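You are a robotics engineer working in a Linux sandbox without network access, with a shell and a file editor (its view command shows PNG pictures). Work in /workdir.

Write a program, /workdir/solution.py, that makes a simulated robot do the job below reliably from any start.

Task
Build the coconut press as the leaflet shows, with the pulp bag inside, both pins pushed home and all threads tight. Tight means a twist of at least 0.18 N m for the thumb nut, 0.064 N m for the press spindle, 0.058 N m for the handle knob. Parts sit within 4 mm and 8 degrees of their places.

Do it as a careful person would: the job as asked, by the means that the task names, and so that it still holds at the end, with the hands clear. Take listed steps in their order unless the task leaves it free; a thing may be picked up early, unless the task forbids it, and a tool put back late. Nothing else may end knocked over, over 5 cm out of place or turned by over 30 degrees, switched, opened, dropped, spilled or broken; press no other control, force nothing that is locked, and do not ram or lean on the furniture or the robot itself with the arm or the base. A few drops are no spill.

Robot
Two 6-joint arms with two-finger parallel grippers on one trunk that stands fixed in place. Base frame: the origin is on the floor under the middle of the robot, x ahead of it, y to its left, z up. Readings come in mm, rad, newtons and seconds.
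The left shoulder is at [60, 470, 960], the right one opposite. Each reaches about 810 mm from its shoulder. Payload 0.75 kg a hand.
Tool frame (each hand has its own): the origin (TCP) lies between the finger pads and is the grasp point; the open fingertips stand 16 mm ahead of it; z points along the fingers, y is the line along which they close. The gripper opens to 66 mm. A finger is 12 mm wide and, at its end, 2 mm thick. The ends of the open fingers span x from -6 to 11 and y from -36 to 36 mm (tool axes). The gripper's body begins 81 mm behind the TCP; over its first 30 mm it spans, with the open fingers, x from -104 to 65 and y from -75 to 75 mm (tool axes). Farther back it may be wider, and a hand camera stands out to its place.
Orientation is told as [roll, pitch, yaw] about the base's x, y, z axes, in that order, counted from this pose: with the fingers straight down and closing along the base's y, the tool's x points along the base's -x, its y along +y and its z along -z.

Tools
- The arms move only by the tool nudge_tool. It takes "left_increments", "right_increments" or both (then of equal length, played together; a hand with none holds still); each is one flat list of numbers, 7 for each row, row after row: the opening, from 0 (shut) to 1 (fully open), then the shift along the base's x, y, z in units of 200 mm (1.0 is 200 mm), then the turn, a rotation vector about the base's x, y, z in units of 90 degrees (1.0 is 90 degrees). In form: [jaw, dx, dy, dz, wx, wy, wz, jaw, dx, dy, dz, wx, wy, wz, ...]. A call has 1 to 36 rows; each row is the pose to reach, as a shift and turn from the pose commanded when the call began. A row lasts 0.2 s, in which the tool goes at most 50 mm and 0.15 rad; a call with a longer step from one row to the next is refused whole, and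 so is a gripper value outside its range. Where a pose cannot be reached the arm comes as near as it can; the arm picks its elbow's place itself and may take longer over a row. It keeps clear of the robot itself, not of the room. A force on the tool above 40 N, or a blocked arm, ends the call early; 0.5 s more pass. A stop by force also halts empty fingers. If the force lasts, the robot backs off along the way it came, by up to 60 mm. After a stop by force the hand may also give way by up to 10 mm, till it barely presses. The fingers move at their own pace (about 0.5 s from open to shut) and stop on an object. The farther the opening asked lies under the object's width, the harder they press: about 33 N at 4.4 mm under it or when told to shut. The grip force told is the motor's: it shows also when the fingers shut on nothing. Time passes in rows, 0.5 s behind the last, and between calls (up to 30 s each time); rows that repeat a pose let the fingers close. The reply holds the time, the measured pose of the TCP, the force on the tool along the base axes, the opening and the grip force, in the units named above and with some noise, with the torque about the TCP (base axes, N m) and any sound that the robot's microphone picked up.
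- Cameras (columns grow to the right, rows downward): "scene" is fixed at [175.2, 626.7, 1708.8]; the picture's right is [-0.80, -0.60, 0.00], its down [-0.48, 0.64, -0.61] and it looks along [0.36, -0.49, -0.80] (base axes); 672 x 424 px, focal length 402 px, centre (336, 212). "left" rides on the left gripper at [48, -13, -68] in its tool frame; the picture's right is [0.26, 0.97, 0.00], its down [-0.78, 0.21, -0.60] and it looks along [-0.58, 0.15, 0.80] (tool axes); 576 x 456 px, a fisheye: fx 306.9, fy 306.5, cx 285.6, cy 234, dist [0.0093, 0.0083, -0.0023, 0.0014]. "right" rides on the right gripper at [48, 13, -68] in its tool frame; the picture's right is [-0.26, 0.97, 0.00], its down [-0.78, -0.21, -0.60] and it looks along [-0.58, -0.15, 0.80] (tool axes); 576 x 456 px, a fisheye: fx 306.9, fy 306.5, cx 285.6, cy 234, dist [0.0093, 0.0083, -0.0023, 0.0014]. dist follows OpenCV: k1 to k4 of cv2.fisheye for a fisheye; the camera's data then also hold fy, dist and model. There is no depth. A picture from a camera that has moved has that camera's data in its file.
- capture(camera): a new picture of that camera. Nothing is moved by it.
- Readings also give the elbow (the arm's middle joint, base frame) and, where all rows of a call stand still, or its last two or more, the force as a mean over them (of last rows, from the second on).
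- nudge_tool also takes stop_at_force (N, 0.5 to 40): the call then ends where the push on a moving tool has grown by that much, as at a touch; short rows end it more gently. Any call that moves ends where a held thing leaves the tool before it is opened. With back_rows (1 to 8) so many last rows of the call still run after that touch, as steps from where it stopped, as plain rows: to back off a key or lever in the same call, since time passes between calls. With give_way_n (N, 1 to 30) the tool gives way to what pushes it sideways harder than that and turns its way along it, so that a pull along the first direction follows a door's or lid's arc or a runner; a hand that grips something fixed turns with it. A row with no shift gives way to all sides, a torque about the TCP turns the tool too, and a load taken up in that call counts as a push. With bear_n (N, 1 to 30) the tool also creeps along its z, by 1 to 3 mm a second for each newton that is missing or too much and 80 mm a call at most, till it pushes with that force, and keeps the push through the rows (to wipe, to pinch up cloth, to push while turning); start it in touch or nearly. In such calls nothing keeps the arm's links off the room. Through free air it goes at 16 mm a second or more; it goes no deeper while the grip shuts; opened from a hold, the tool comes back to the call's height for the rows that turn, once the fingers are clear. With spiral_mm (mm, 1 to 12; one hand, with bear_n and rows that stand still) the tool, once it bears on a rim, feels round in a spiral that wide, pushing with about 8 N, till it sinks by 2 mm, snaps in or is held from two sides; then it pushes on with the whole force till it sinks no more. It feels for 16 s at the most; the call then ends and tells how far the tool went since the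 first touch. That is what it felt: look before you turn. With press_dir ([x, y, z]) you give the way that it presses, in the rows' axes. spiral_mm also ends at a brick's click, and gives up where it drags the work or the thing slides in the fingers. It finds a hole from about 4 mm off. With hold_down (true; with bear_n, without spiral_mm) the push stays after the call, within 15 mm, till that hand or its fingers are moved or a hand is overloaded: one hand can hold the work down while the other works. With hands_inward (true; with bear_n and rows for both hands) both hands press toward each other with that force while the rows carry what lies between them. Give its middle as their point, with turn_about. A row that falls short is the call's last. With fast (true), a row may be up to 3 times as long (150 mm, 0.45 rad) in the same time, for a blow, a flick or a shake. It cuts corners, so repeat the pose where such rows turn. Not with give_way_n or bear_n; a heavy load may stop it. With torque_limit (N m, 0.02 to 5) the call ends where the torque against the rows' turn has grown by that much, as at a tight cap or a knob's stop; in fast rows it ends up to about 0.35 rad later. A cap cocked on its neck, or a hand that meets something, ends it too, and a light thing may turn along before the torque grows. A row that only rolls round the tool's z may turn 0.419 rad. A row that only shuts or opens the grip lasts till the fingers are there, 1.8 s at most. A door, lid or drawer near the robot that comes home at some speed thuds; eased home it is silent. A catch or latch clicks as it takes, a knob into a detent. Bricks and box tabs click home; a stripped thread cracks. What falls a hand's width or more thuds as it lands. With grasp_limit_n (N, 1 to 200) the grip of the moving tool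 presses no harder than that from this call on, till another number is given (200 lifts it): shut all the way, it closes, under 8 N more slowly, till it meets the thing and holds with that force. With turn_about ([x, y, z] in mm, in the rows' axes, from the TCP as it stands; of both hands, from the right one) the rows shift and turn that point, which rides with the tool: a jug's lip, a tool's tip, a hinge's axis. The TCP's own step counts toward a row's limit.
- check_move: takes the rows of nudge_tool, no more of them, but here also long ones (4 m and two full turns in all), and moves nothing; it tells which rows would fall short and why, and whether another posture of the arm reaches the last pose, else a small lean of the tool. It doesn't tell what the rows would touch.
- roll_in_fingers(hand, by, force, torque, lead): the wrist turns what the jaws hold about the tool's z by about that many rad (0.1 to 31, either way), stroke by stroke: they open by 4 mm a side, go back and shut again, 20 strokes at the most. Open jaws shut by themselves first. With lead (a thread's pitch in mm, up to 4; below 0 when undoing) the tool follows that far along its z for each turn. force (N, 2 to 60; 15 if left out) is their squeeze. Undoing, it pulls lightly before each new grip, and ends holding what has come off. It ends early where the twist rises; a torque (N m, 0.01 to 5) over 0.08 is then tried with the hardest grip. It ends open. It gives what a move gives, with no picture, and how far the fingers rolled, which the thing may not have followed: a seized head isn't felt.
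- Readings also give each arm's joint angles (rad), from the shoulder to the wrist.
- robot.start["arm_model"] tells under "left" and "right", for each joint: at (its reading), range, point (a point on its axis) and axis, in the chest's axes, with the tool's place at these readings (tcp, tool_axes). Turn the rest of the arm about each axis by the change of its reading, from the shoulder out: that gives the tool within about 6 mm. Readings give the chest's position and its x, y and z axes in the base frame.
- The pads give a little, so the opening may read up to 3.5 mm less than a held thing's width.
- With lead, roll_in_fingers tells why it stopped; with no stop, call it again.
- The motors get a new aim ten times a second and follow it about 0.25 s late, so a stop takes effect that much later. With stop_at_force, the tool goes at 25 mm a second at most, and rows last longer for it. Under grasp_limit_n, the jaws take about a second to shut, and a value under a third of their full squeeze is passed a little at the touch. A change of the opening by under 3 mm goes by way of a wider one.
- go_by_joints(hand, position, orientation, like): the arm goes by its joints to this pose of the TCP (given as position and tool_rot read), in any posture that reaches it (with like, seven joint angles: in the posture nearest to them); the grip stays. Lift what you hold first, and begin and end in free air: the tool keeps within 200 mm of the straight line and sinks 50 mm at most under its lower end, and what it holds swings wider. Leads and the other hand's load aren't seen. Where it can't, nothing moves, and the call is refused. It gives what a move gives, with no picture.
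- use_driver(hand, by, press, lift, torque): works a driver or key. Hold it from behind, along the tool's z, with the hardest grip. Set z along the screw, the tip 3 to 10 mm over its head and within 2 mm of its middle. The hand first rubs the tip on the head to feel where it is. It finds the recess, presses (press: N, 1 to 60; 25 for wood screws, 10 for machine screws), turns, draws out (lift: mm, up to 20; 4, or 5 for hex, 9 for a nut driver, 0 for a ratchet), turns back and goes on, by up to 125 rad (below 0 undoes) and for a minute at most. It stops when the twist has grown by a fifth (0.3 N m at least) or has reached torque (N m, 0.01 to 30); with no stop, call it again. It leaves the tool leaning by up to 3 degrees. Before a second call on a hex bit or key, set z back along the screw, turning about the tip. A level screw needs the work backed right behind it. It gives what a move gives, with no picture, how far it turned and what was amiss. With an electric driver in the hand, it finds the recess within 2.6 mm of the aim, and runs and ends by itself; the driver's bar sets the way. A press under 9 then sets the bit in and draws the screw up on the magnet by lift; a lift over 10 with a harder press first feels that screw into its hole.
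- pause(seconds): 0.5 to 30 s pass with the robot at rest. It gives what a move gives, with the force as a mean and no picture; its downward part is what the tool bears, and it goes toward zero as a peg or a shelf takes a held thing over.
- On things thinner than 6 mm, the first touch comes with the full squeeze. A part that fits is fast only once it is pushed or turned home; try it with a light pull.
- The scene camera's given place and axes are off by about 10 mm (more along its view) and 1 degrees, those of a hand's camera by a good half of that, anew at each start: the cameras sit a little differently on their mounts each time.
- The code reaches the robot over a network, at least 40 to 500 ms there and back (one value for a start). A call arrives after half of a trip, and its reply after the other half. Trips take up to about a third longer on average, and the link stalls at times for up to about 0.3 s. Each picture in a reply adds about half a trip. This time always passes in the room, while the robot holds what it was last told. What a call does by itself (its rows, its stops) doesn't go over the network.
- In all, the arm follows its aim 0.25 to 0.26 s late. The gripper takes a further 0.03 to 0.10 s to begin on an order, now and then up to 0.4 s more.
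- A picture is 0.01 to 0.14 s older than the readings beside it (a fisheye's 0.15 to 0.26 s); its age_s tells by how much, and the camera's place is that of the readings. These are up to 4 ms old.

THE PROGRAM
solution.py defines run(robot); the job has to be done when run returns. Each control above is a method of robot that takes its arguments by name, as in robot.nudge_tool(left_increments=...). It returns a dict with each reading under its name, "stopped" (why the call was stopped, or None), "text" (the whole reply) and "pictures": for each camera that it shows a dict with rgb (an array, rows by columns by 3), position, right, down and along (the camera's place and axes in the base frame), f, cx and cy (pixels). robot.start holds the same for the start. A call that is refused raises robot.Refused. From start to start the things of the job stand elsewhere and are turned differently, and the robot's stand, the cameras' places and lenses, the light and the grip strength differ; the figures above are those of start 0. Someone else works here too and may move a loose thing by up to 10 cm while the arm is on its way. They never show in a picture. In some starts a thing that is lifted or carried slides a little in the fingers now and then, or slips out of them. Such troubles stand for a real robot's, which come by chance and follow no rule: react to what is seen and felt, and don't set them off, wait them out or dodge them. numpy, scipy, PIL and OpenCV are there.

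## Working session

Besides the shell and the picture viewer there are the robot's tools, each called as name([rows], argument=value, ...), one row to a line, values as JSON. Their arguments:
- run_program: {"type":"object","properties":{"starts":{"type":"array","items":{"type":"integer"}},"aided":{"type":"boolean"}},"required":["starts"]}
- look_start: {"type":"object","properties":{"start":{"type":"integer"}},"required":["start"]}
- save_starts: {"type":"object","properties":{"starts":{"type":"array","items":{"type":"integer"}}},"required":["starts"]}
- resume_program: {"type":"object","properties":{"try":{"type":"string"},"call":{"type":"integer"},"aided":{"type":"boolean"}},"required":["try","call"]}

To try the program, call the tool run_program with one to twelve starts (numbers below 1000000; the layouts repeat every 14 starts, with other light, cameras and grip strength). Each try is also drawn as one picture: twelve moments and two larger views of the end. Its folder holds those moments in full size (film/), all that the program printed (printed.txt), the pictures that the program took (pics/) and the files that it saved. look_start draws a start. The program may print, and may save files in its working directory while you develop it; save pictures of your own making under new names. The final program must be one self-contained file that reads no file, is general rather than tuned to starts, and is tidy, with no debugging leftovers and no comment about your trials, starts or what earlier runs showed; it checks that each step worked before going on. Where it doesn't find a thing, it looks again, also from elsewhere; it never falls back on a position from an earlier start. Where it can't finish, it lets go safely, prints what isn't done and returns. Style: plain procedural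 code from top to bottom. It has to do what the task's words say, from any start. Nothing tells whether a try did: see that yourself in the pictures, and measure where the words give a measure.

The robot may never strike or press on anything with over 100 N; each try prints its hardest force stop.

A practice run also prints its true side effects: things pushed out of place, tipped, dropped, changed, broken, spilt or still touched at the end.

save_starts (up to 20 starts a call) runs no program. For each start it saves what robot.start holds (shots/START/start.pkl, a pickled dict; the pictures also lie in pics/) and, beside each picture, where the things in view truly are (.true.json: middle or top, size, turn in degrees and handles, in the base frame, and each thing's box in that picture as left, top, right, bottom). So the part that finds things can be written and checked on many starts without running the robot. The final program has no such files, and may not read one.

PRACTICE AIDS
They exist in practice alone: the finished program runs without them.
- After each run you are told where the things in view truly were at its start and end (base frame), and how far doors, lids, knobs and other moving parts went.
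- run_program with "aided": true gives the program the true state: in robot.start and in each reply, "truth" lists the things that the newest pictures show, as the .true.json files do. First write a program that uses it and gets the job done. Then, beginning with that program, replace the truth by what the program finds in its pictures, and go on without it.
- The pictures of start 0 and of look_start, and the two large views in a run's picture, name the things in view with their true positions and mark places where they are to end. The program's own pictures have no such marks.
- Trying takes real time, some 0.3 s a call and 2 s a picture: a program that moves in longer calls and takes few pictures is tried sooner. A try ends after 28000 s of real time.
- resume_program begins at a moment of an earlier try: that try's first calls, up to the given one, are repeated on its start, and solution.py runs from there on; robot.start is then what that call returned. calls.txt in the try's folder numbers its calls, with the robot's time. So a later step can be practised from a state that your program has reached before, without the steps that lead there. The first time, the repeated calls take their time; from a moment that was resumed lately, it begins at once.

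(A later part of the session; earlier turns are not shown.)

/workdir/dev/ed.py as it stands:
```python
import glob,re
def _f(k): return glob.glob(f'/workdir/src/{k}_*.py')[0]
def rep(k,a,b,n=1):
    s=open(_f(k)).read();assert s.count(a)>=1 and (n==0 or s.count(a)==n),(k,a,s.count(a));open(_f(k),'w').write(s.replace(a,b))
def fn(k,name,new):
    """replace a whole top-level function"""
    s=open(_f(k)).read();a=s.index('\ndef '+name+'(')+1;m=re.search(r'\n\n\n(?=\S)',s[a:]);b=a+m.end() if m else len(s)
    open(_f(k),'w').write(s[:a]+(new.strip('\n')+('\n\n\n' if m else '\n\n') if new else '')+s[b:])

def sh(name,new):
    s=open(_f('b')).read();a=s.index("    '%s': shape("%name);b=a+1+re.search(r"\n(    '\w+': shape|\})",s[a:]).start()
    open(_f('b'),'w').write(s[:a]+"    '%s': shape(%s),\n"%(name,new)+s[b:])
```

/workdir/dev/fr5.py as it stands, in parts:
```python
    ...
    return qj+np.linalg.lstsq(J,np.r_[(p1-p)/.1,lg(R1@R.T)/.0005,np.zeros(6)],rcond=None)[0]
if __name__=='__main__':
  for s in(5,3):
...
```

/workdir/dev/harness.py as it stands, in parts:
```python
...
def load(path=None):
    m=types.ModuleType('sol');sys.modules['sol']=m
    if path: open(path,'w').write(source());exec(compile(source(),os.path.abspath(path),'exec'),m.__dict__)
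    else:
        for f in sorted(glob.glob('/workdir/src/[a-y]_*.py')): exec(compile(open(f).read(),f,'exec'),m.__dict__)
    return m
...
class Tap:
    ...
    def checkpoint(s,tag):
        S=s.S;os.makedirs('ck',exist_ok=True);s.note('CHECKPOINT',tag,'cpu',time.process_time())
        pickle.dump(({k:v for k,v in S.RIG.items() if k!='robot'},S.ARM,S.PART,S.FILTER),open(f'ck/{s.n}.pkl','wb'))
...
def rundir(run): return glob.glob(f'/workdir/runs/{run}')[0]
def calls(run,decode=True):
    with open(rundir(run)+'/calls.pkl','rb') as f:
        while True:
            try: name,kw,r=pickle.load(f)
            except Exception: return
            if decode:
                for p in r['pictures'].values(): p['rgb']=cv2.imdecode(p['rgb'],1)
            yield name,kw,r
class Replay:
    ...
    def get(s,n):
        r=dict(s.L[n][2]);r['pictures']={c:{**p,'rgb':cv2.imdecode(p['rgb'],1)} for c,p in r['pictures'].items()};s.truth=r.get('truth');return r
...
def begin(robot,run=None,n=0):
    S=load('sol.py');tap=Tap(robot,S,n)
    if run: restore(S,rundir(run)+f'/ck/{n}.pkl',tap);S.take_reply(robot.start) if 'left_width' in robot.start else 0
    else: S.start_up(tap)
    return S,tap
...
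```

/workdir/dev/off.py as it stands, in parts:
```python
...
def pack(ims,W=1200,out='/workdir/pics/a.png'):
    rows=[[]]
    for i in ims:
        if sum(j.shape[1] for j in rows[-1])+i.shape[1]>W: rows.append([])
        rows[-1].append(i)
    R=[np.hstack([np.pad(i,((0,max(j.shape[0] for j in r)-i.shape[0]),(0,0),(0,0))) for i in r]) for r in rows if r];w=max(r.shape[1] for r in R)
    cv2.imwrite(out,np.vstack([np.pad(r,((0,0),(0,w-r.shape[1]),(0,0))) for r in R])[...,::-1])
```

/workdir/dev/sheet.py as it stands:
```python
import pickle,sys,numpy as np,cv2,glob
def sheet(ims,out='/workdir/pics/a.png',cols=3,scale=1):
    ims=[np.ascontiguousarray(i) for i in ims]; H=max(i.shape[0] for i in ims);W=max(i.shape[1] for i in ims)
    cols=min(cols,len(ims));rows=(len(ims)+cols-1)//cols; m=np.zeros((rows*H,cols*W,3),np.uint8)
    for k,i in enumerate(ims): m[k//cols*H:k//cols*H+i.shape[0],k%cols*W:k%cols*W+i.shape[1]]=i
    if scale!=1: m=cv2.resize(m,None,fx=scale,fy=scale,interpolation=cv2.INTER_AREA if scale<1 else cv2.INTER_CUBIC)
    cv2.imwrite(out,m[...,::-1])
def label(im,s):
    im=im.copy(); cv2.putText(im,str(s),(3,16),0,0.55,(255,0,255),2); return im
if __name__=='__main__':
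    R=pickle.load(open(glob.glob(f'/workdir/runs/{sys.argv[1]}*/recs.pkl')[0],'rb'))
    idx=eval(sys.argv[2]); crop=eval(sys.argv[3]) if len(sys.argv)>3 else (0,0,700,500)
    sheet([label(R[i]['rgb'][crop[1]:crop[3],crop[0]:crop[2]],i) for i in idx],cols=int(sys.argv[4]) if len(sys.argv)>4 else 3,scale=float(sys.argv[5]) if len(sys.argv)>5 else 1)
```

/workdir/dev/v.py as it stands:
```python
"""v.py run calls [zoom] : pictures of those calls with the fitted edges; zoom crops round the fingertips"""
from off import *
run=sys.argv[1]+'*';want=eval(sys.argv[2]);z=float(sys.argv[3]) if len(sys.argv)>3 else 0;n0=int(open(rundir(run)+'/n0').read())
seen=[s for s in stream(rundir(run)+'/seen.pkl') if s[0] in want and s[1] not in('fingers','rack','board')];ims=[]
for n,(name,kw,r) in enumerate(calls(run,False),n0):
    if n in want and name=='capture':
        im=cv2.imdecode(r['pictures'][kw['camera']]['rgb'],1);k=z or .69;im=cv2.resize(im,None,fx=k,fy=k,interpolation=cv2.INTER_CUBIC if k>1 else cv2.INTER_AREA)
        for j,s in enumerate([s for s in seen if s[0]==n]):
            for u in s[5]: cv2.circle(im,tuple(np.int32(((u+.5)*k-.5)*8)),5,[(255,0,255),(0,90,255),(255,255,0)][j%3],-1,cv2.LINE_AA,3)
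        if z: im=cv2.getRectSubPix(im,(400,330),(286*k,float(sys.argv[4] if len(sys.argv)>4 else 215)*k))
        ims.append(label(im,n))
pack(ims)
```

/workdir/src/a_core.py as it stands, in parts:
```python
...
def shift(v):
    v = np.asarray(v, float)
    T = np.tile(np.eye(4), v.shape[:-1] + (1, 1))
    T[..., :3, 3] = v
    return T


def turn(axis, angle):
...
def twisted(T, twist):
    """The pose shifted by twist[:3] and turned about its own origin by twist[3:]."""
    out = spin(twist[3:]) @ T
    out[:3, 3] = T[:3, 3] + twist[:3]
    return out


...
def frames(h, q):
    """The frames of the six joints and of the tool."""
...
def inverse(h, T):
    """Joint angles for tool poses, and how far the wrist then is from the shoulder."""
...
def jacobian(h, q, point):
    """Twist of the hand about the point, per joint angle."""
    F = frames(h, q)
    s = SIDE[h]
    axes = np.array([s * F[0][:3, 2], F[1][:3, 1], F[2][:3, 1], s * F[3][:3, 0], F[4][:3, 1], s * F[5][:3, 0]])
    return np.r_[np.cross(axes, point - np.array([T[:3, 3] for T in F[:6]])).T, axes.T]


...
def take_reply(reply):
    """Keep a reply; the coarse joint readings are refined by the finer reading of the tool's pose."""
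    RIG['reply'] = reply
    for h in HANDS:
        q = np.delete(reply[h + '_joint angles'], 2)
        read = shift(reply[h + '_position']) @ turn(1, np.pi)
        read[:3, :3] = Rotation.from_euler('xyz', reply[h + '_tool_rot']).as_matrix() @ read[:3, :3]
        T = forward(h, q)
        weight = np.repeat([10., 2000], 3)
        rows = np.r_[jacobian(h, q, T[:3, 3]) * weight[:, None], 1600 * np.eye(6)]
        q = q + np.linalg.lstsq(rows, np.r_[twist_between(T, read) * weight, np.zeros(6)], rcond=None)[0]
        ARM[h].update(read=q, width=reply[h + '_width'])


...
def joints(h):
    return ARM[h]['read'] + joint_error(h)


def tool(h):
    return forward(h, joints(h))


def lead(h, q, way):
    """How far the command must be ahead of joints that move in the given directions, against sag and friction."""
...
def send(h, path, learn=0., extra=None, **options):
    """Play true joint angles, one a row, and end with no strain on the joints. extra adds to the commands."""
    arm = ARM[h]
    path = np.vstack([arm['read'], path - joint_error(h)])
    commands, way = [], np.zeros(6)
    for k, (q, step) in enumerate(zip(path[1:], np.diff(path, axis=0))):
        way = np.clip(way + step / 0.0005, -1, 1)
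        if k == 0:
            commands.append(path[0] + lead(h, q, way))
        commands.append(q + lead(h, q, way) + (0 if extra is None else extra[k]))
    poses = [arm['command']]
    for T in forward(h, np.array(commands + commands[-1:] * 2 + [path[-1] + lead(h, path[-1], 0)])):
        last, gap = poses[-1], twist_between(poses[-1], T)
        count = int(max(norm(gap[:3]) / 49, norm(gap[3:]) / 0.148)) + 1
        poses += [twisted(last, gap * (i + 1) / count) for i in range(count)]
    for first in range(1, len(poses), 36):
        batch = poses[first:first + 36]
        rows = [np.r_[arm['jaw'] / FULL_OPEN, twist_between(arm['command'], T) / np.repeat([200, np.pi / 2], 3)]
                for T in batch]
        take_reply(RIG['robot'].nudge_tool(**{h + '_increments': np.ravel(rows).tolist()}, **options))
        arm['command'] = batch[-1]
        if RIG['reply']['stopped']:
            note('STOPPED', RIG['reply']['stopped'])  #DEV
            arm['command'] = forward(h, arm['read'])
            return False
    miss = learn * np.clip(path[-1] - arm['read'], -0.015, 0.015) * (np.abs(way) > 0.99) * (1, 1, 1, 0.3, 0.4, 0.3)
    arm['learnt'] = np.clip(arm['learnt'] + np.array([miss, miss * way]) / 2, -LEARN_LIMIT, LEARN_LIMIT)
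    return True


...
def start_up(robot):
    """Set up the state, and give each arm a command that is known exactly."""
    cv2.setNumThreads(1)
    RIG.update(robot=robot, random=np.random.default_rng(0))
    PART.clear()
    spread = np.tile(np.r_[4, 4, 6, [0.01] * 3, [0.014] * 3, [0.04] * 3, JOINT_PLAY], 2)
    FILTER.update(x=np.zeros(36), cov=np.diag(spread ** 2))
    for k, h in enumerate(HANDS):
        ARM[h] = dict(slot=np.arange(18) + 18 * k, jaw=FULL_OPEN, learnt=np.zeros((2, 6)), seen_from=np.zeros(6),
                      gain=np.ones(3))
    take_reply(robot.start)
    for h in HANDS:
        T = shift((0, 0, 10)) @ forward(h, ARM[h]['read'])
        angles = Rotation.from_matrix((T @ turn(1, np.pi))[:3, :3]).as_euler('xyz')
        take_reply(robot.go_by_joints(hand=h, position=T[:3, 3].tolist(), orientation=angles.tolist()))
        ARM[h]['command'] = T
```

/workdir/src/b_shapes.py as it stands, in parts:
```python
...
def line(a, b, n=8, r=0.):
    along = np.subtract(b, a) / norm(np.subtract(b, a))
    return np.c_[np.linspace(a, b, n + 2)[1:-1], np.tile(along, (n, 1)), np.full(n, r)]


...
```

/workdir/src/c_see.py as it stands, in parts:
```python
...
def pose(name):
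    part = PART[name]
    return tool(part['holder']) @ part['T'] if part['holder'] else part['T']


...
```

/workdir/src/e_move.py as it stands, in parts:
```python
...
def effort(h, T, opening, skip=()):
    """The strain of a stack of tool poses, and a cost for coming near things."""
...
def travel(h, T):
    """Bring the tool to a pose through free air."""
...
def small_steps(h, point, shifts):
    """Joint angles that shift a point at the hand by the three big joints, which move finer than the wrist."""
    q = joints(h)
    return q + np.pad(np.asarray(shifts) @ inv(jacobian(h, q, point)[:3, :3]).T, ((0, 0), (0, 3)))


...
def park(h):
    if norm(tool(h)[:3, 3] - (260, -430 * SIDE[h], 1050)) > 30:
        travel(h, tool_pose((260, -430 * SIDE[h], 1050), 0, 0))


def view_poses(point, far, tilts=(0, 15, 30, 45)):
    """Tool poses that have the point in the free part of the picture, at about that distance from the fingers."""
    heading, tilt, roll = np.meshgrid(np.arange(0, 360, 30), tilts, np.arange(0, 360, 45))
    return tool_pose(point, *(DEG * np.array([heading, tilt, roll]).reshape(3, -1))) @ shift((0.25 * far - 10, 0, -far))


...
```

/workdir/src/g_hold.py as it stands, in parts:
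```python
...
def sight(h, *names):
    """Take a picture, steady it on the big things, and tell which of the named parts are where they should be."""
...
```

```bash
cd /workdir; cat > dev/L <<'EOF'
#!/bin/bash
# L run from to [pattern]
awk -v a=$2 -v b=${3:-99999} '$1>=a && $1<=b' /workdir/runs/$1*/log.txt | grep -v "saw fingers\|saw rack\|saw board" | grep -E "${4:-.}" | sed 's/\[ */[/g; s/  */ /g; s/ \]/]/g' | cut -d' ' -f1,3- | cut -c1-200
EOF
chmod +x dev/L; dev/L 013 88
```

```text
88 base [8.2 8.1 7.9 7.8 7.6 7.5 7.2 6.9 6.9 6.3]
88 saw base 0.83 chi 4 [0. -0. -14.3] [2.5 1. 0.]
88 saw base 0.80 chi 8 [-0.8 -9.8 2.] [-1.7 -0.9 -0.7]
88 saw base 0.78 chi 3 [3.5 1.5 1.3] [0.1 -0.5 0.7]
88 saw base 0.78 chi 11 [0.9 2.3 0.4] [0.3 0.8 0.5]
88 saw base 0.76 chi 3 [-5.8 24.6 1.2] [2.7 -0.6 1.8]
88 saw base 0.75 chi 11 [-0.9 2.4 0.8] [-0.6 0.3 -0.3]
88 saw base 0.74 chi 18 [9.2 -3.7 0.2] [0.6 -2.3 -0.9]
88 saw base 0.69 chi 5 [0.1 0.1 -1.9] [0. -0.3 0.2]
88 saw base 0.70 chi 8 [-0.6 2.1 0.7] [-0.3 0.2 0.1]
88 saw base 0.64 chi 40 [0.4 1.6 3.] [0.1 -1.3 -0.2]
88 saw base 0.69 chi 1 [1.2 -1.3 -1.2] [-0.1 -0.1 -0.1]
88 saw base 0.74 chi 1 [-0.1 1.3 0.9] [0.1 -0.2 0.2]
88 saw base 0.73 chi 2 [2. -0.4 0.6] [0.1 -0.1 -0.3]
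88 saw base 0.75 chi 1 [1.4 -0.1 1.] [0.1 -0.1 -0.2]
88 saw base 0.70 chi 1 [0.3 1.7 0.5] [0.1 -0.1 -0.]
88 saw base 0.83 chi 0 [0.1 0.7 -0.6] [0.1 -0. -0.1]
88 saw base 0.79 chi 1 [0.8 0.9 -0.7] [0.1 -0. 0.1]
88 saw base 0.83 chi 0 [0.7 -0.4 0.8] [-0. -0.2 -0.1]
88 saw base 0.73 chi 0 [-0.2 1.3 -0.6] [0.1 0.1 0.1]
88 saw base 0.74 chi 2 [1.1 -1.5 0.8] [-0.1 -0.2 -0.1]
88 saw base 0.86 chi 1 [-1.5 1.1 -0.5] [0.2 0.1 -0.3]
88 saw base 0.76 chi 1 [-0.8 1. -0.5] [0.1 0.2 0.1]
88 saw base 0.80 chi 1 [-0.8 1.2 -0.5] [0.2 0.1 -0.1]
88 saw base 0.80 chi 0 [0.3 -0.5 0.4] [-0. -0. 0.]
88 saw base 0.71 chi 0 [0.1 -0.4 -0.1] [-0.1 -0. 0.]
88 saw base 0.71 chi 0 [-0. -0. -0.7] [-0. 0.1 -0.1]
88 saw base 0.79 chi 0 [0.2 0.4 -0.6] [0.1 -0. -0.1]
88 saw base 0.71 chi 0 [0.6 0. -0.] [0. -0. -0.1]
88 saw base 0.81 chi 0 [0.5 0.6 -0.6] [0.1 -0. 0.]
88 saw base 0.91 chi 1 [1. -1.6 1.1] [-0.2 -0.1 0.1]
88 saw base 0.76 chi 1 [0.9 0.9 -0.7] [0.1 -0.1 -0.]
88 saw base 0.68 chi 1 [-0.5 0.4 -0.7] [-0. 0. 0.]
88 saw base 0.95 chi 0 [-1.1 0.6 0.3] [0.1 0.1 0.1]
88 saw base 0.67 chi 0 [-0.3 -1. -1.2] [-0.1 0. -0.]
88 saw base 0.92 chi 1 [0.2 -2.1 1.4] [-0.2 0. 0.1]
88 saw base 0.74 chi 0 [-1.2 -0.5 -0.6] [-0.1 0.1 0.1]
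88 saw base 0.81 chi 0 [-0.5 -0.9 0.9] [-0.1 -0.1 -0.2]
88 saw base 0.78 chi 1 [-3.2 0.1 -1.6] [-0.1 0.3 0.1]
88 search leaflet [(0.46, 667, 256, 739), (0.42, 658, 180, 740), (0.44, 681, 333, 741), (0.43, 244, 437, 740), (0.38, 242, 250, 740)]
88 search pan [(0.71, 526, 395, 751), (0.33, 549, 234, 754), (0.23, 366, -150, 756), (0.15, 343, 325, 750), (0.23, 372, -173, 742)]
88 search dish [(0.3, 549, 238, 752), (0.18, 545, 224, 748), (0.17, 549, 248, 749), (0.15, 538, 239, 748), (0.26, 553, 239, 747)]
88 search barrel [(0.55, 423, 233, 752), (0.15, 364, -160, 746), (0.18, 527, 228, 741), (0.19, 289, 69, 742), (0.14, 344, -169, 749)]
88 search bar [(0.62, 559, -322, 757), (0.3, 562, -292, 757), (0.32, 559, -352, 759), (0.29, 560, -262, 757), (0.31, 561, -228, 753)]
88 search disc [(0.89, 344, 342, 752), (0.4, 549, 245, 754), (0.25, 365, -161, 755), (0.41, 539, 240, 750), (0.43, 544, 231, 750)]
88 search bag [(0.56, 364, -165, 749), (0.38, 537, 236, 752), (0.36, 543, 247, 749), (0.38, 366, -154, 752), (0.34, 357, -162, 751)]
88 search sieve [(0.78, 391, 477, 743), (0.49, 392, 467, 736), (0.69, 390, 477, 743), (0.71, 391, 478, 742), (0.2, 329, -298, 746)]
88 search cup [(0.43, 281, 73, 744), (0.38, 528, 252, 750), (0.37, 522, 239, 750), (0.35, 523, 227, 747), (0.37, 535, 260, 748)]
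88 search handle [(0.52, 672, -284, 743), (0.36, 664, -275, 744), (0.38, 681, -294, 739), (0.23, 489, -415, 741), (0.1, 418, -406, 742)]
88 search column 1 [(0.52, 517, -297, 749), (0.54, 514, -367, 751), (0.2, 316, 381, 754), (0.13, 402, -258, 751), (0.13, 292, -350, 745), (0.52, 516, -297, 749), (0.54, 517, -298, 750), (0.52, 515, -3
88 search column 2 [(0.54, 514, -367, 751), (0.2, 316, 381, 754), (0.13, 402, -258, 751), (0.13, 292, -350, 745), (0.18, 324, 460, 738), (0.0, 516, -297, 749), (0.0, 517, -298, 750), (0.52, 515, -367,
88 search pin 1 [(0.67, 372, -266, 767), (0.66, 372, -321, 766), (0.38, 365, -411, 762), (0.0, 366, 444, 756), (0.14, 332, 458, 760)]
88 search pin 2 [(0.0, 372, -266, 767), (0.66, 372, -321, 766), (0.38, 365, -411, 762), (0.0, 366, 444, 756), (0.14, 332, 458, 760)]
88 search nut 1 [(0.69, 326, -424, 740), (0.44, 304, -43, 741), (0.66, 327, -423, 740), (0.43, 304, -44, 741), (0.51, 304, -42, 741)]
88 search nut 2 [(0.44, 304, -43, 741), (0.43, 304, -44, 741), (0.51, 304, -42, 741), (0.38, 305, -44, 741), (0.51, 303, -42, 741)]
88 search knob [(0.61, 415, -400, 748), (0.0, 322, -318, 753), (0.0, 322, -266, 747), (0.62, 416, -400, 748), (0.66, 415, -403, 746)]
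88 search spindle [(0.37, 369, -449, 742), (0.13, 294, -393, 749), (0.22, 444, 464, 739), (0.13, 332, 466, 738), (0.2, 354, -427, 736)]
88 search washer 1 [(0.68, 480, -322, 751), (0.54, 479, -266, 750), (0.24, 358, 463, 744), (0.22, 438, 463, 740), (0.26, 353, -423, 738)]
88 search washer 2 [(0.54, 479, -266, 750), (0.24, 358, 463, 744), (0.22, 438, 463, 740), (0.26, 353, -423, 738), (0.3, 304, -418, 740)]
89 CHECKPOINT cal cpu 58.75
89 grasp column 1 [('left', inf, 100), ('right', 1.3, 20)]
92 saw column 1 0.90 chi 1 [1.9 1.8 -0.3] [0.7 -0.4 0.4]
95 saw column 1 0.73 chi 1 [-0.2 -0.7 -0.1] [0.1 -0.1 -1.]
96 trim [0.5 -0.3 -0.2]
97 grip column 1 13.80 14 [-0.4 0. 0.1]
101 saw column 1 0.85 chi 2 [3.2 3.6 -0.4] [1.1 -1.3 0.4]
103 saw column 1 0.51 chi 2 [-0.6 3.5 0.2] [1.4 0.2 -0.2]
103 saw base 0.65 chi 1 [0.6 0.2 0.5] [0. 0. -0.3]
105 saw column 1 0.55 chi 1 [-0.3 -1.5 -0.2] [-0.6 0.1 -0.2]
105 saw base 0.64 chi 0 [-0.5 -0. 0.1] [0. 0. 0.]
107 saw column 1 0.71 chi 2 [-0.3 -1.8 -0.1] [-0.7 0.1 0.2]
107 saw base 0.68 chi 0 [0.4 0.1 0.1] [0. -0. -0.1]
107 trim [0.6 4.2 2.4]
108 trim [1. 0.8 -0.]
109 trim [0.3 0.6 -1.5]
110 trim [-0.5 1. 0.9]
111 trim [1.6 0.3 0.]
112 CHECKPOINT hover cpu 59.49
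113 saw base 0.64 chi 1 [1.1 0.2 0.] [0. -0.1 -0.1]
113 saw column 1 0.77 chi 1 [-0.1 -0.5 0.1] [-0.2 0.1 0.2]
114 slide [0.4 -0.7 32.1] 33.23
115 slide [-1. -0.5 26.8] 25.12
116 slide [-0.6 -0.7 20.8] 19.76
117 slide [-0.7 -0.8 15.] 13.84
118 slide [-0.9 -0.5 12.1] 7.96
119 slide [-0.8 -0.5 5.9] 5.12
120 slide [-0.8 -0.7 1.] -1.05
121 slide [-0.9 -0.5 -1.1] -4.00
122 push [0.2 -1.3 -3.6]
123 push [4.8 -3.4 -3.8]
124 push [8.4 -6.1 -4.1]
130 saw base 0.60 chi 0 [0. 0.3 0.8] [0.1 0. -0.]
130 saw column 1 0.83 chi 2 [-1.9 -4.1 -0.3] [-0.8 0.4 0.4]
130 at [3.4 -2.4 -3.8]
130 grasp pin 1 [('left', inf, 135), ('right', 1.8, 75)]
134 saw pin 1 0.75 chi 1 [-0.1 0.6 -1.1] [-0. -2.7 0.6]
137 saw pin 1 0.78 chi 0 [-0.2 0.2 -0.2] [0. -0.4 -0.1]
138 trim [1.5 -1.9 -5.1]
139 trim [1.6 -1.1 -4.8]
140 trim [1.6 -1. -4.7]
141 trim [1.7 -1. -4.6]
142 trim [1.8 -0.9 -4.5]
144 grip pin 1 14.60 16.00 [0.5 -0. 4.7]
146 saw pin 1 0.59 chi 1 [0.9 0. 0.5] [0.1 0.2 -0.2]
148 saw pin 1 0.67 chi 1 [-0. 0.2 -1.4] [0.1 2. 0.3]
148 saw base 0.57 chi 0 [0.1 0.2 0.] [0. -0. 0.1]
150 saw pin 1 0.72 chi 0 [-0. 0. -0.3] [0. 0.5 0.1]
150 saw base 0.54 chi 1 [0.4 1. 1.2] [0.2 -0.1 0.1]
152 saw pin 1 0.58 chi 0 [0. 0. 0.1] [0. 0.1 0.]
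152 saw base 0.72 chi 0 [0.2 0.1 0.5] [-0. -0.1 0.1]
152 trim [3.6 1. -3.1]
153 trim [1.6 3.2 3.7]
154 trim [2.1 2.5 2.1]
155 trim [1.8 2.9 2.5]
156 trim [4.4 2.8 5.2]
157 CHECKPOINT hover cpu 60.50
158 saw base 0.70 chi 0 [-0. -0.3 -0.] [-0.1 -0. 0.1]
158 saw pin 1 0.72 chi 0 [0. 0. -0.] [-0. 0.1 0.]
159 slide [-1.3 -4.2 38.9] 36.48
160 slide [-3.2 -4.3 37.9] 31.94
161 wiggled [-3.6 -6.5 38.]
162 slide [-4.4 -6.1 37.9] 30.97
163 wiggled [-3.4 -3.3 36.5]
164 slide [-3.7 -2.6 34.6] 29.54
165 wiggled [-3.2 -2.6 31.8]
166 slide [-2.5 -2.1 28.5] 24.82
167 slide [-2.3 -1.9 24.8] 21.52
168 slide [-2.6 -1.9 20.8] 17.83
169 slide [-2.5 -1.6 17.2] 13.75
170 slide [-2.5 -1.7 13.9] 10.24
171 slide [-2.7 -1.4 10.5] 6.92
172 slide [-3.6 -1.8 7.6] 3.53
173 slide [-3. -1.3 5.5] 0.61
174 wiggled [-3.4 -1.6 2.]
175 slide [-2.9 -1.3 1.2] -4.00
176 push [-4.6 -1.5 1.2]
177 push [-7.3 -1.1 1.]
178 push [-10.8 -1.8 -1.]
184 saw base 0.73 chi 0 [-0.1 0.4 0.3] [0. -0.1 0.1]
184 saw pin 1 0.72 chi 2 [-4.2 -0.8 0.5] [0. -0.3 0.6]
184 at [-9.2 -2.1 3.3]
```

```bash
cd /workdir/dev
python v.py 013 "(134,137,146,107,158,184)"
```

```text
(no output)
```

View /workdir/pics/a.png

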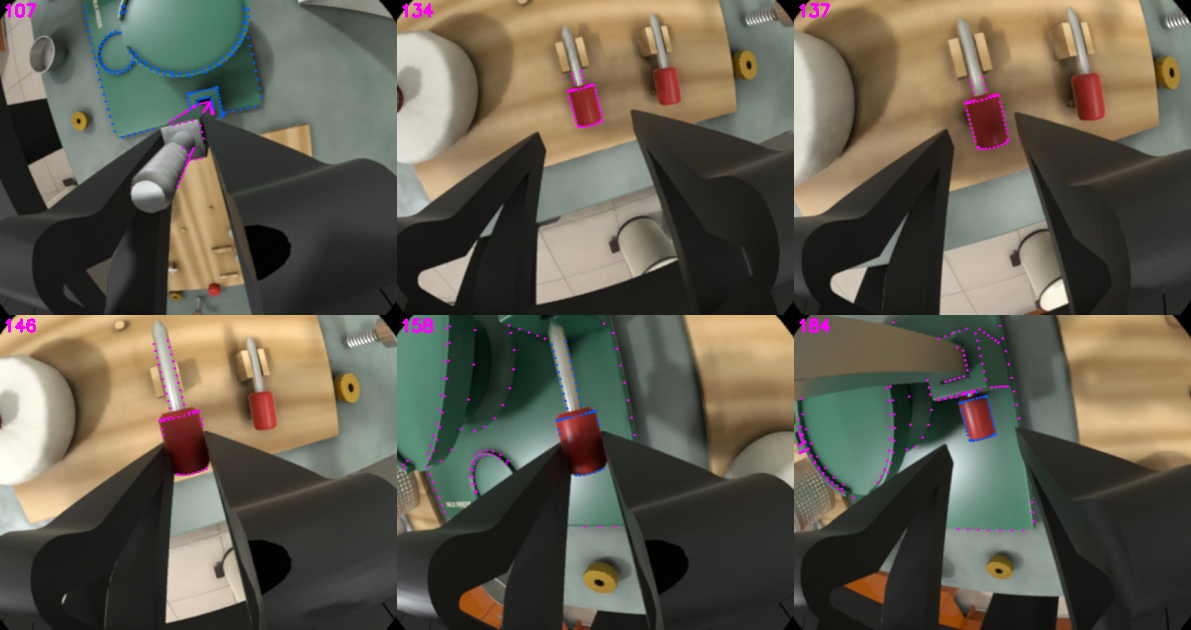

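```bash
cd /workdir; cat > solution.py <<'EOF'
import sys; sys.path.insert(0,'/workdir/dev')
from harness import *
def run(robot):
    S,tap=begin(robot,'013_start5',89);DEG=S.DEG;out=[];rec=[];rng=np.random.default_rng(0)
    for n,c,h in(('base',(95,18,46),'right'),('base',(0,-40,30),'right'),('column 2',(0,0,40),'right'),('bar',(0,0,18),'right'),('handle',(0,0,6),'right'),('washer 1',(0,0,6),'right'),('base',(-95,18,46),'left'),('pan',(0,-30,9),'left'),('dish',(0,0,13),'left'),('barrel',(0,0,50),'left'),('disc',(0,0,20),'left')):
        S.PART[n]['lost']=False;c=S.at(S.pose(n),c);S.park(S.OTHER[h])
        for far,tilts in((60,(0,)),(50,(30,)),(50,(50,))):
            P=np.vstack([S.view_poses(c,far,tilts),S.view_poses(c,far+40,tilts)]);e=S.effort(h,P,66)+S.effort(h,S.shift((0,0,-6))@P,66)+6*P[:,2,0]+P[:,0,0]+np.repeat([0,1],len(P)//2)
            if np.isfinite(e.min()):
                try: S.travel(h,P[e.argmin()])
                except S.Failed as x: print(n,x);continue
                S.sight(h,n)
                if n=='base':
                    for k in range(16):
                        d=rng.normal(size=3)*rng.choice([.4,1,2]);q0=S.ARM[h]['read'];path=S.small_steps(h,S.tool(h)[:3,3],np.outer((.7,1),d));L=S.ARM[h]['learnt'].copy()
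                        want=path[-1]-S.joints(h);c1=S.lead(h,q0+want,np.sign(want));S.send(h,path,0);rec.append((h,q0,want,S.ARM[h]['read']-q0,c1))
    pickle.dump(rec,open('rec.pkl','wb'));tap.checkpoint('end')
EOF
```

```text
(no output)
```

resume_program(try="013_start5", call=89)

```text
start 5: the program ran to its end; ended at 567 s after 192 calls; force stops 0; side effects: none; picture: runs/014_start5/film.png
truly, at the start (base frame, mm): press base middle [461.0, 28.0, 775.0], turned -91.0 degrees; square column middle [526.0, -292.0, 839.0], turned -90.0 degrees; locking pin middle [351.0, -262.0, 766.0], turned -90.0 degrees; thick washer middle [488.0, -262.0, 753.0], turned -33.0 degrees; square column middle [526.0, -362.0, 839.0], turned -90.0 degrees; locking pin middle [351.0, -318.0, 766.0], turned -90.0 degrees; thick washer middle [490.0, -317.0, 753.0], turned 41.0 degrees; milk cup middle [288.0, 76.0, 756.0], turned -21.0 degrees; little sieve middle [395.0, 482.0, 752.0], turned 21.0 degrees; spouted pan middle [526.0, 415.0, 759.0], turned -170.0 degrees; drain dish middle [554.0, 244.0, 763.0], turned -90.0 degrees; perforated barrel middle [428.0, 238.0, 785.0], turned -90.0 degrees; pulp bag middle [372.0, -162.0, 777.0], turned -35.0 degrees; pressure disc middle [349.0, 347.0, 770.0], turned -81.0 degrees; cross bar middle [570.0, -315.0, 766.0], turned 90.0 degrees; turning handle middle [682.0, -279.0, 746.0], turned -51.0 degrees
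truly, at the end (base frame, mm): press base middle [461.0, 28.0, 775.0], turned -91.0 degrees; square column middle [526.0, -292.0, 839.0], turned -90.0 degrees; locking pin middle [351.0, -262.0, 766.0], turned -90.0 degrees; square column middle [526.0, -362.0, 839.0], turned -90.0 degrees; locking pin middle [351.0, -318.0, 766.0], turned -90.0 degrees; thick washer middle [490.0, -317.0, 753.0], turned 41.0 degrees; milk cup middle [288.0, 76.0, 756.0], turned -21.0 degrees; little sieve middle [395.0, 482.0, 752.0], turned 21.0 degrees; spouted pan middle [526.0, 415.0, 759.0], turned -170.0 degrees; drain dish middle [554.0, 244.0, 763.0], turned -90.0 degrees; perforated barrel middle [428.0, 238.0, 785.0], turned -90.0 degrees; pulp bag middle [372.0, -162.0, 777.0], turned -35.0 degrees; pressure disc middle [349.0, 347.0, 770.0], turned -81.0 degrees; cross bar middle [570.0, -315.0, 766.0], turned 90.0 degrees; turning handle middle [682.0, -279.0, 746.0], turned -51.0 degrees; thumb nut middle [310.0, -39.0, 747.0], turned 60.0 degrees
```

```bash
cd /workdir/dev; ls ../runs | tail -2; cat > t3.py <<'EOF'
from off import *
R=pickle.load(open(rundir('014*')+'/rec.pkl','rb'));W=np.array([r[2] for r in R])*1e3;G=np.array([r[3] for r in R])*1e3;C=np.array([r[4] for r in R])*1e3;n=len(R)
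print(n,'wrist rms',np.sqrt((G[:,3:]**2).mean(0)))
ims=[]
for j in range(3):
    im=np.full((330,400,3),255,np.uint8);s=[35,14,8][j];cv2.line(im,(35,330),(365,0),(200,200,200));im[165]=200;im[:,200]=200
    for k in range(n): cv2.circle(im,(int(200+s*W[k,j]),int(165-s*G[k,j])),2,[(255,0,0),(0,160,0),(0,0,255),(0,0,0),(255,0,255),(0,200,200),(255,160,0),(120,120,120),(120,0,0)][k//16],-1)
    ims.append(im)
pack(ims)
EOF
python t3.py
```

```text
013_start5
014_start5
128 wrist rms [4.2 3.1 3.9]
```

View /workdir/pics/a.png

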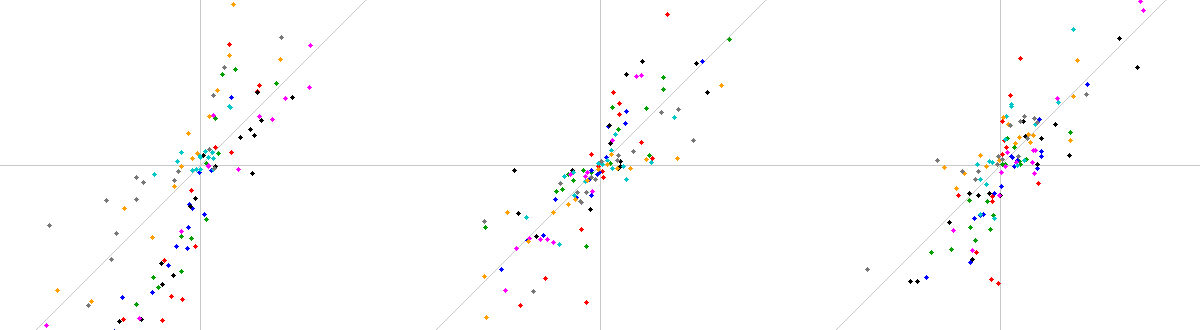

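```bash
cd /workdir/dev; cat > t3.py <<'EOF'
from off import *
R=pickle.load(open(rundir('014*')+'/rec.pkl','rb'));W=np.array([r[2] for r in R])*1e3;G=np.array([r[3] for r in R])*1e3;C=np.array([r[4] for r in R])*1e3;n=len(R)
ims=[]
for j in range(3):
    im=np.full((300,400,3),255,np.uint8);s=[22,4.5,6][j];x0=[200,300,200][j];im[150]=200;im[:,x0]=200
    for t in range(-60,61,[2,10,10][j]): cv2.putText(im,str(t),(int(x0+s*t)-6,296),0,.35,0)
    for k in range(n): cv2.circle(im,(int(x0+s*(W+C)[k,j]),int(150-[22,9,6][j]*G[k,j])),2,[(255,0,0),(0,160,0),(0,0,255),(0,0,0),(255,0,255),(0,200,200),(255,160,0),(120,120,120)][k//16],-1)
    ims.append(im)
pack(ims)
for g in range(8): print(R[16*g][0][0],R[16*g][1],C[16*g,3:],G[16*g:16*g+16,3:].mean(0),G[16*g:16*g+16,3:].std(0))
EOF
python t3.py
```

```text
r [ 0.8  0.9  0.9 -0.   1.3  0.5] [ 0.1  0.4 -0.5] [0.1 1.7 0.2] [1.2 5.5 1.3]
r [ 1.   0.7  1.5 -0.6  0.7  1.3] [-0.3  0.1 -0.2] [ 2.2  1.6 -0.5] [3.2 1.7 3.9]
r [ 1.1  0.7  1.6 -1.3  0.7  2. ] [-0.5 -0.  -0.1] [3.2 0.2 2.3] [5.1 1.  4.6]
r [ 1.2  0.9  1.1 -0.6  1.   1.4] [-0.5  0.2 -0.2] [ 4.1  2.8 -1.3] [1.8 2.3 2.8]
r [ 1.3  0.9  1.3 -1.1  0.9  1.9] [-0.6  0.1 -0.7] [ 4.  -0.4 -0.8] [2.2 2.  3.3]
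l [ 0.7  0.8  1.1 -0.   1.3  0.8] [0.2 0.3 0.5] [-0.4  0.2  0.6] [1.  2.8 1.3]
l [ 0.9  0.6  1.6 -0.7  0.7  1.4] [ 0.5 -0.1  0.2] [ 1.6 -0.5  2. ] [2.8 2.8 3. ]
l [ 1.   0.6  1.8 -1.4  0.7  2.2] [-0.2 -0.4  0.4] [ 2.5 -1.4  2.7] [5.2 1.6 6. ]
```

View /workdir/pics/a.png

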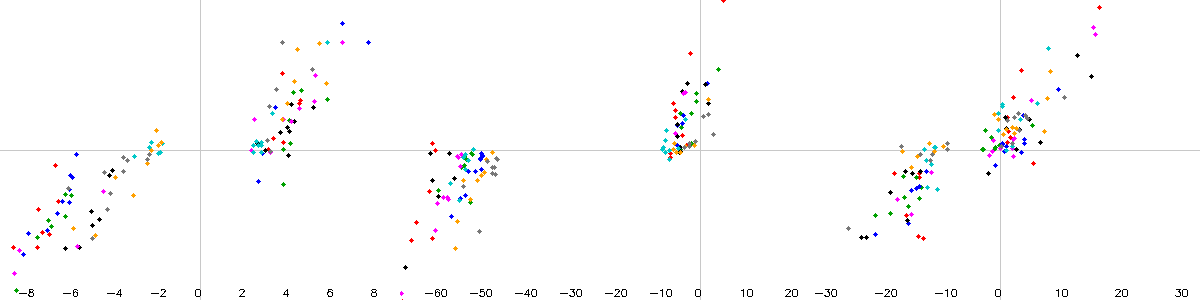

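```bash
cd /workdir/dev; cat > fr6.py <<'EOF'
from off import *
from scipy.optimize import least_squares
S=load();np.set_printoptions(precision=2)
def moves(run):
    cmd={};out=[];S.FILTER['x']=np.zeros(36)
    for h in S.HANDS: S.ARM[h]={}
    for n,(name,kw,r) in enumerate(calls(run,False)):
        if name=='capture': continue
        before={h:S.ARM[h].get('read') for h in S.HANDS};S.take_reply(r)
        if name=='go_by_joints':
            T=S.shift(kw['position'])@S.turn(1,np.pi);T[:3,:3]=S.Rotation.from_euler('xyz',kw['orientation']).as_matrix()@T[:3,:3];cmd[kw['hand']]=T
        for h in S.HANDS:
            if h+'_increments' in kw:
                rows=np.reshape(kw[h+'_increments'],(-1,7));P=np.array([S.twisted(cmd[h],x[1:]*np.repeat([200,np.pi/2],3)) for x in rows]);cmd[h]=P[-1]
                if len(rows)>4 and rows[0,0]>0: Q=S.inverse(h,P)[0];out.append((n,h,before[h],Q,S.ARM[h]['read']))
    return out
if __name__=='__main__':
  M=[(i,)+m for i,run in enumerate(eval(sys.argv[1])) for m in moves(run) if np.abs(m[4]-m[2]).max()>.15 and np.abs(m[3][-2]-m[3][-3]).max()<1e-6]
  X=[]
  for i,n,h,b,Q,q in M:
    F=S.frames(h,q);X.append([S.jacobian(h,q,p)[2] for p in(F[2][:3,3],F[3][:3,3],F[6][:3,3],S.at(F[6],(200,0,0)))])
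  X=np.array(X)/1000;X[:,1:]=np.diff(X,axis=1);Y=np.array([m[4][-2]-m[5] for m in M])*1e3;way=np.sign([m[4][-2]-m[4][-1] for m in M]);dist=np.abs([m[4][-2]-m[4][-7 if len(m[4])>6 else 0] for m in M]);arm=np.array([m[0]*2+(m[2]=='left') for m in M])
  for j,use in enumerate(([],[0,1,2],[1,2],[2,3],[2,3],[3])):
    ok=dist[:,j]>.01;x=X[:,use,j]
    f=lambda p:(x@p[2:]+way[:,j]*(p[0]+p[1]*np.abs(x@p[2:]))-Y[:,j])
    r=least_squares(lambda p:f(p)[ok],np.r_[3,.3,np.full(len(use),10)],loss='soft_l1');e=f(r.x)
    print(j+1,ok.sum(),r.x,'rms %.2f'%e[ok].std(),'band by arm',np.round([-(e*way[:,j])[ok&(arm==a)].mean() for a in set(arm)],1),'mid',np.round([-e[ok&(arm==a)].mean() for a in set(arm)],1))
EOF
python fr6.py "('011_start0','011_start11','012_start5')"
```

```text
1 128 [2.49 0.3 ] rms 41.92 band by arm [-0.1  0.5  0.7 -1.8 14.   0.3] mid [ -0.    0.2  -0.7  -0.1 -13.5   0.1]
2 123 [ 6.94  0.52 55.89 46.05 16.27] rms 69.03 band by arm [ 0.2 -1.9 -0.3 -1.2 22.8  0.9] mid [  0.2   0.6   0.1  -0.6 -21.7  -1.1]
3 124 [ 9.11 -0.6  18.43 20.68] rms 3.98 band by arm [ 0.3  1.6  3.4 -1.1 -2.  -0.6] mid [-0.1 -1.7 -0.3  0.6  0.2 -0.3]
4 114 [ 2.35  0.09 40.86 -7.51] rms 2.25 band by arm [ 0.3  0.8 -0.2 -0.7 -0.3  0.1] mid [-0.3  0.7  0.6  0.4  0.3 -0.2]
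5 127 [ 3.76 -0.49 26.12 -2.18] rms 21.20 band by arm [ 0.2 -0.8 -1.   0.2  6.7  0.7] mid [-0.8  1.   0.2 -0.9  7.2 -0.8]
6 141 [   2.99 -111.33   -0.08] rms 234.03 band by arm [ 0.4  0.5 -0.3 -0.3 75.  -0.4] mid [  0.2   1.1   0.4   0.6 -76.    0.1]
```

```bash
cd /workdir/dev; sed -i 's/ok=dist\[:,j\]>.01;/ok=(dist[:,j]>.01)\&(np.abs(Y).max(1)<90);/; s/loss=.soft_l1.)/loss="soft_l1",bounds=([0,0]+[-99]*len(use),200))/; s/\[2,3\],\[2,3\],\[3\]/[2,3],[2,3],[3]/' fr6.py; python fr6.py "('011_start0','011_start11','012_start5')"; cat >> fr6.py <<'EOF'
    if len(sys.argv)>2:
        im=np.full((260,400,3),255,np.uint8);g=x@r.x[2:] if len(use) else np.array([m[5][0] for m in M]);lo,hi=np.percentile(Y[ok,j],(0,100))
        for k in np.where(ok)[0]: cv2.circle(im,(int(10+380*(g[k]-g.min())/np.ptp(g)),int(250-240*(Y[k,j]-lo)/(hi-lo))),2,[(255,0,0),(0,160,0),(0,0,255),(0,0,0),(255,0,255),(0,200,200)][arm[k]%6],-1 if way[k,j]>0 else 1)
        globals().setdefault('ims',[]).append(label(im,'j%d y%d..%d x%d..%d'%(j+1,lo,hi,g.min(),g.max())));pack(ims)
EOF
python fr6.py "('011_start0','011_start11','012_start5')" 1 >/dev/null
```

```text
1 127 [2.47 0.3 ] rms 1.94 band by arm [-0.1  0.5  0.7 -1.8  0.1  0.3] mid [-0.   0.2 -0.7 -0.1  0.5  0.1]
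2 122 [ 6.51  0.53 54.3  46.46 22.22] rms 3.63 band by arm [ 0.3 -1.7 -0.2 -1.1  0.9  0.9] mid [ 0.2  0.6  0.2 -0.6  0.2 -1.1]
3 124 [ 6.15  0.   18.49  8.6 ] rms 4.07 band by arm [-0.1  1.1  2.8 -1.6 -1.9 -0.6] mid [-0.1 -1.8 -0.5  0.5 -0.1 -0.4]
4 114 [ 2.35  0.09 40.86 -7.51] rms 2.25 band by arm [ 0.3  0.8 -0.2 -0.7 -0.3  0.1] mid [-0.3  0.7  0.6  0.4  0.3 -0.2]
5 126 [ 3.24  0.   23.51 -1.98] rms 3.03 band by arm [ 0.2 -0.7 -0.9  0.3 -0.3  0.6] mid [-0.7  1.1  0.3 -0.9  0.5 -0.8]
6 140 [ 2.8   0.   -3.12] rms 2.97 band by arm [ 0.5  0.5 -0.3 -0.2 -0.2 -0.3] mid [ 0.2  1.2  0.3  0.6 -0.6  0.2]
```

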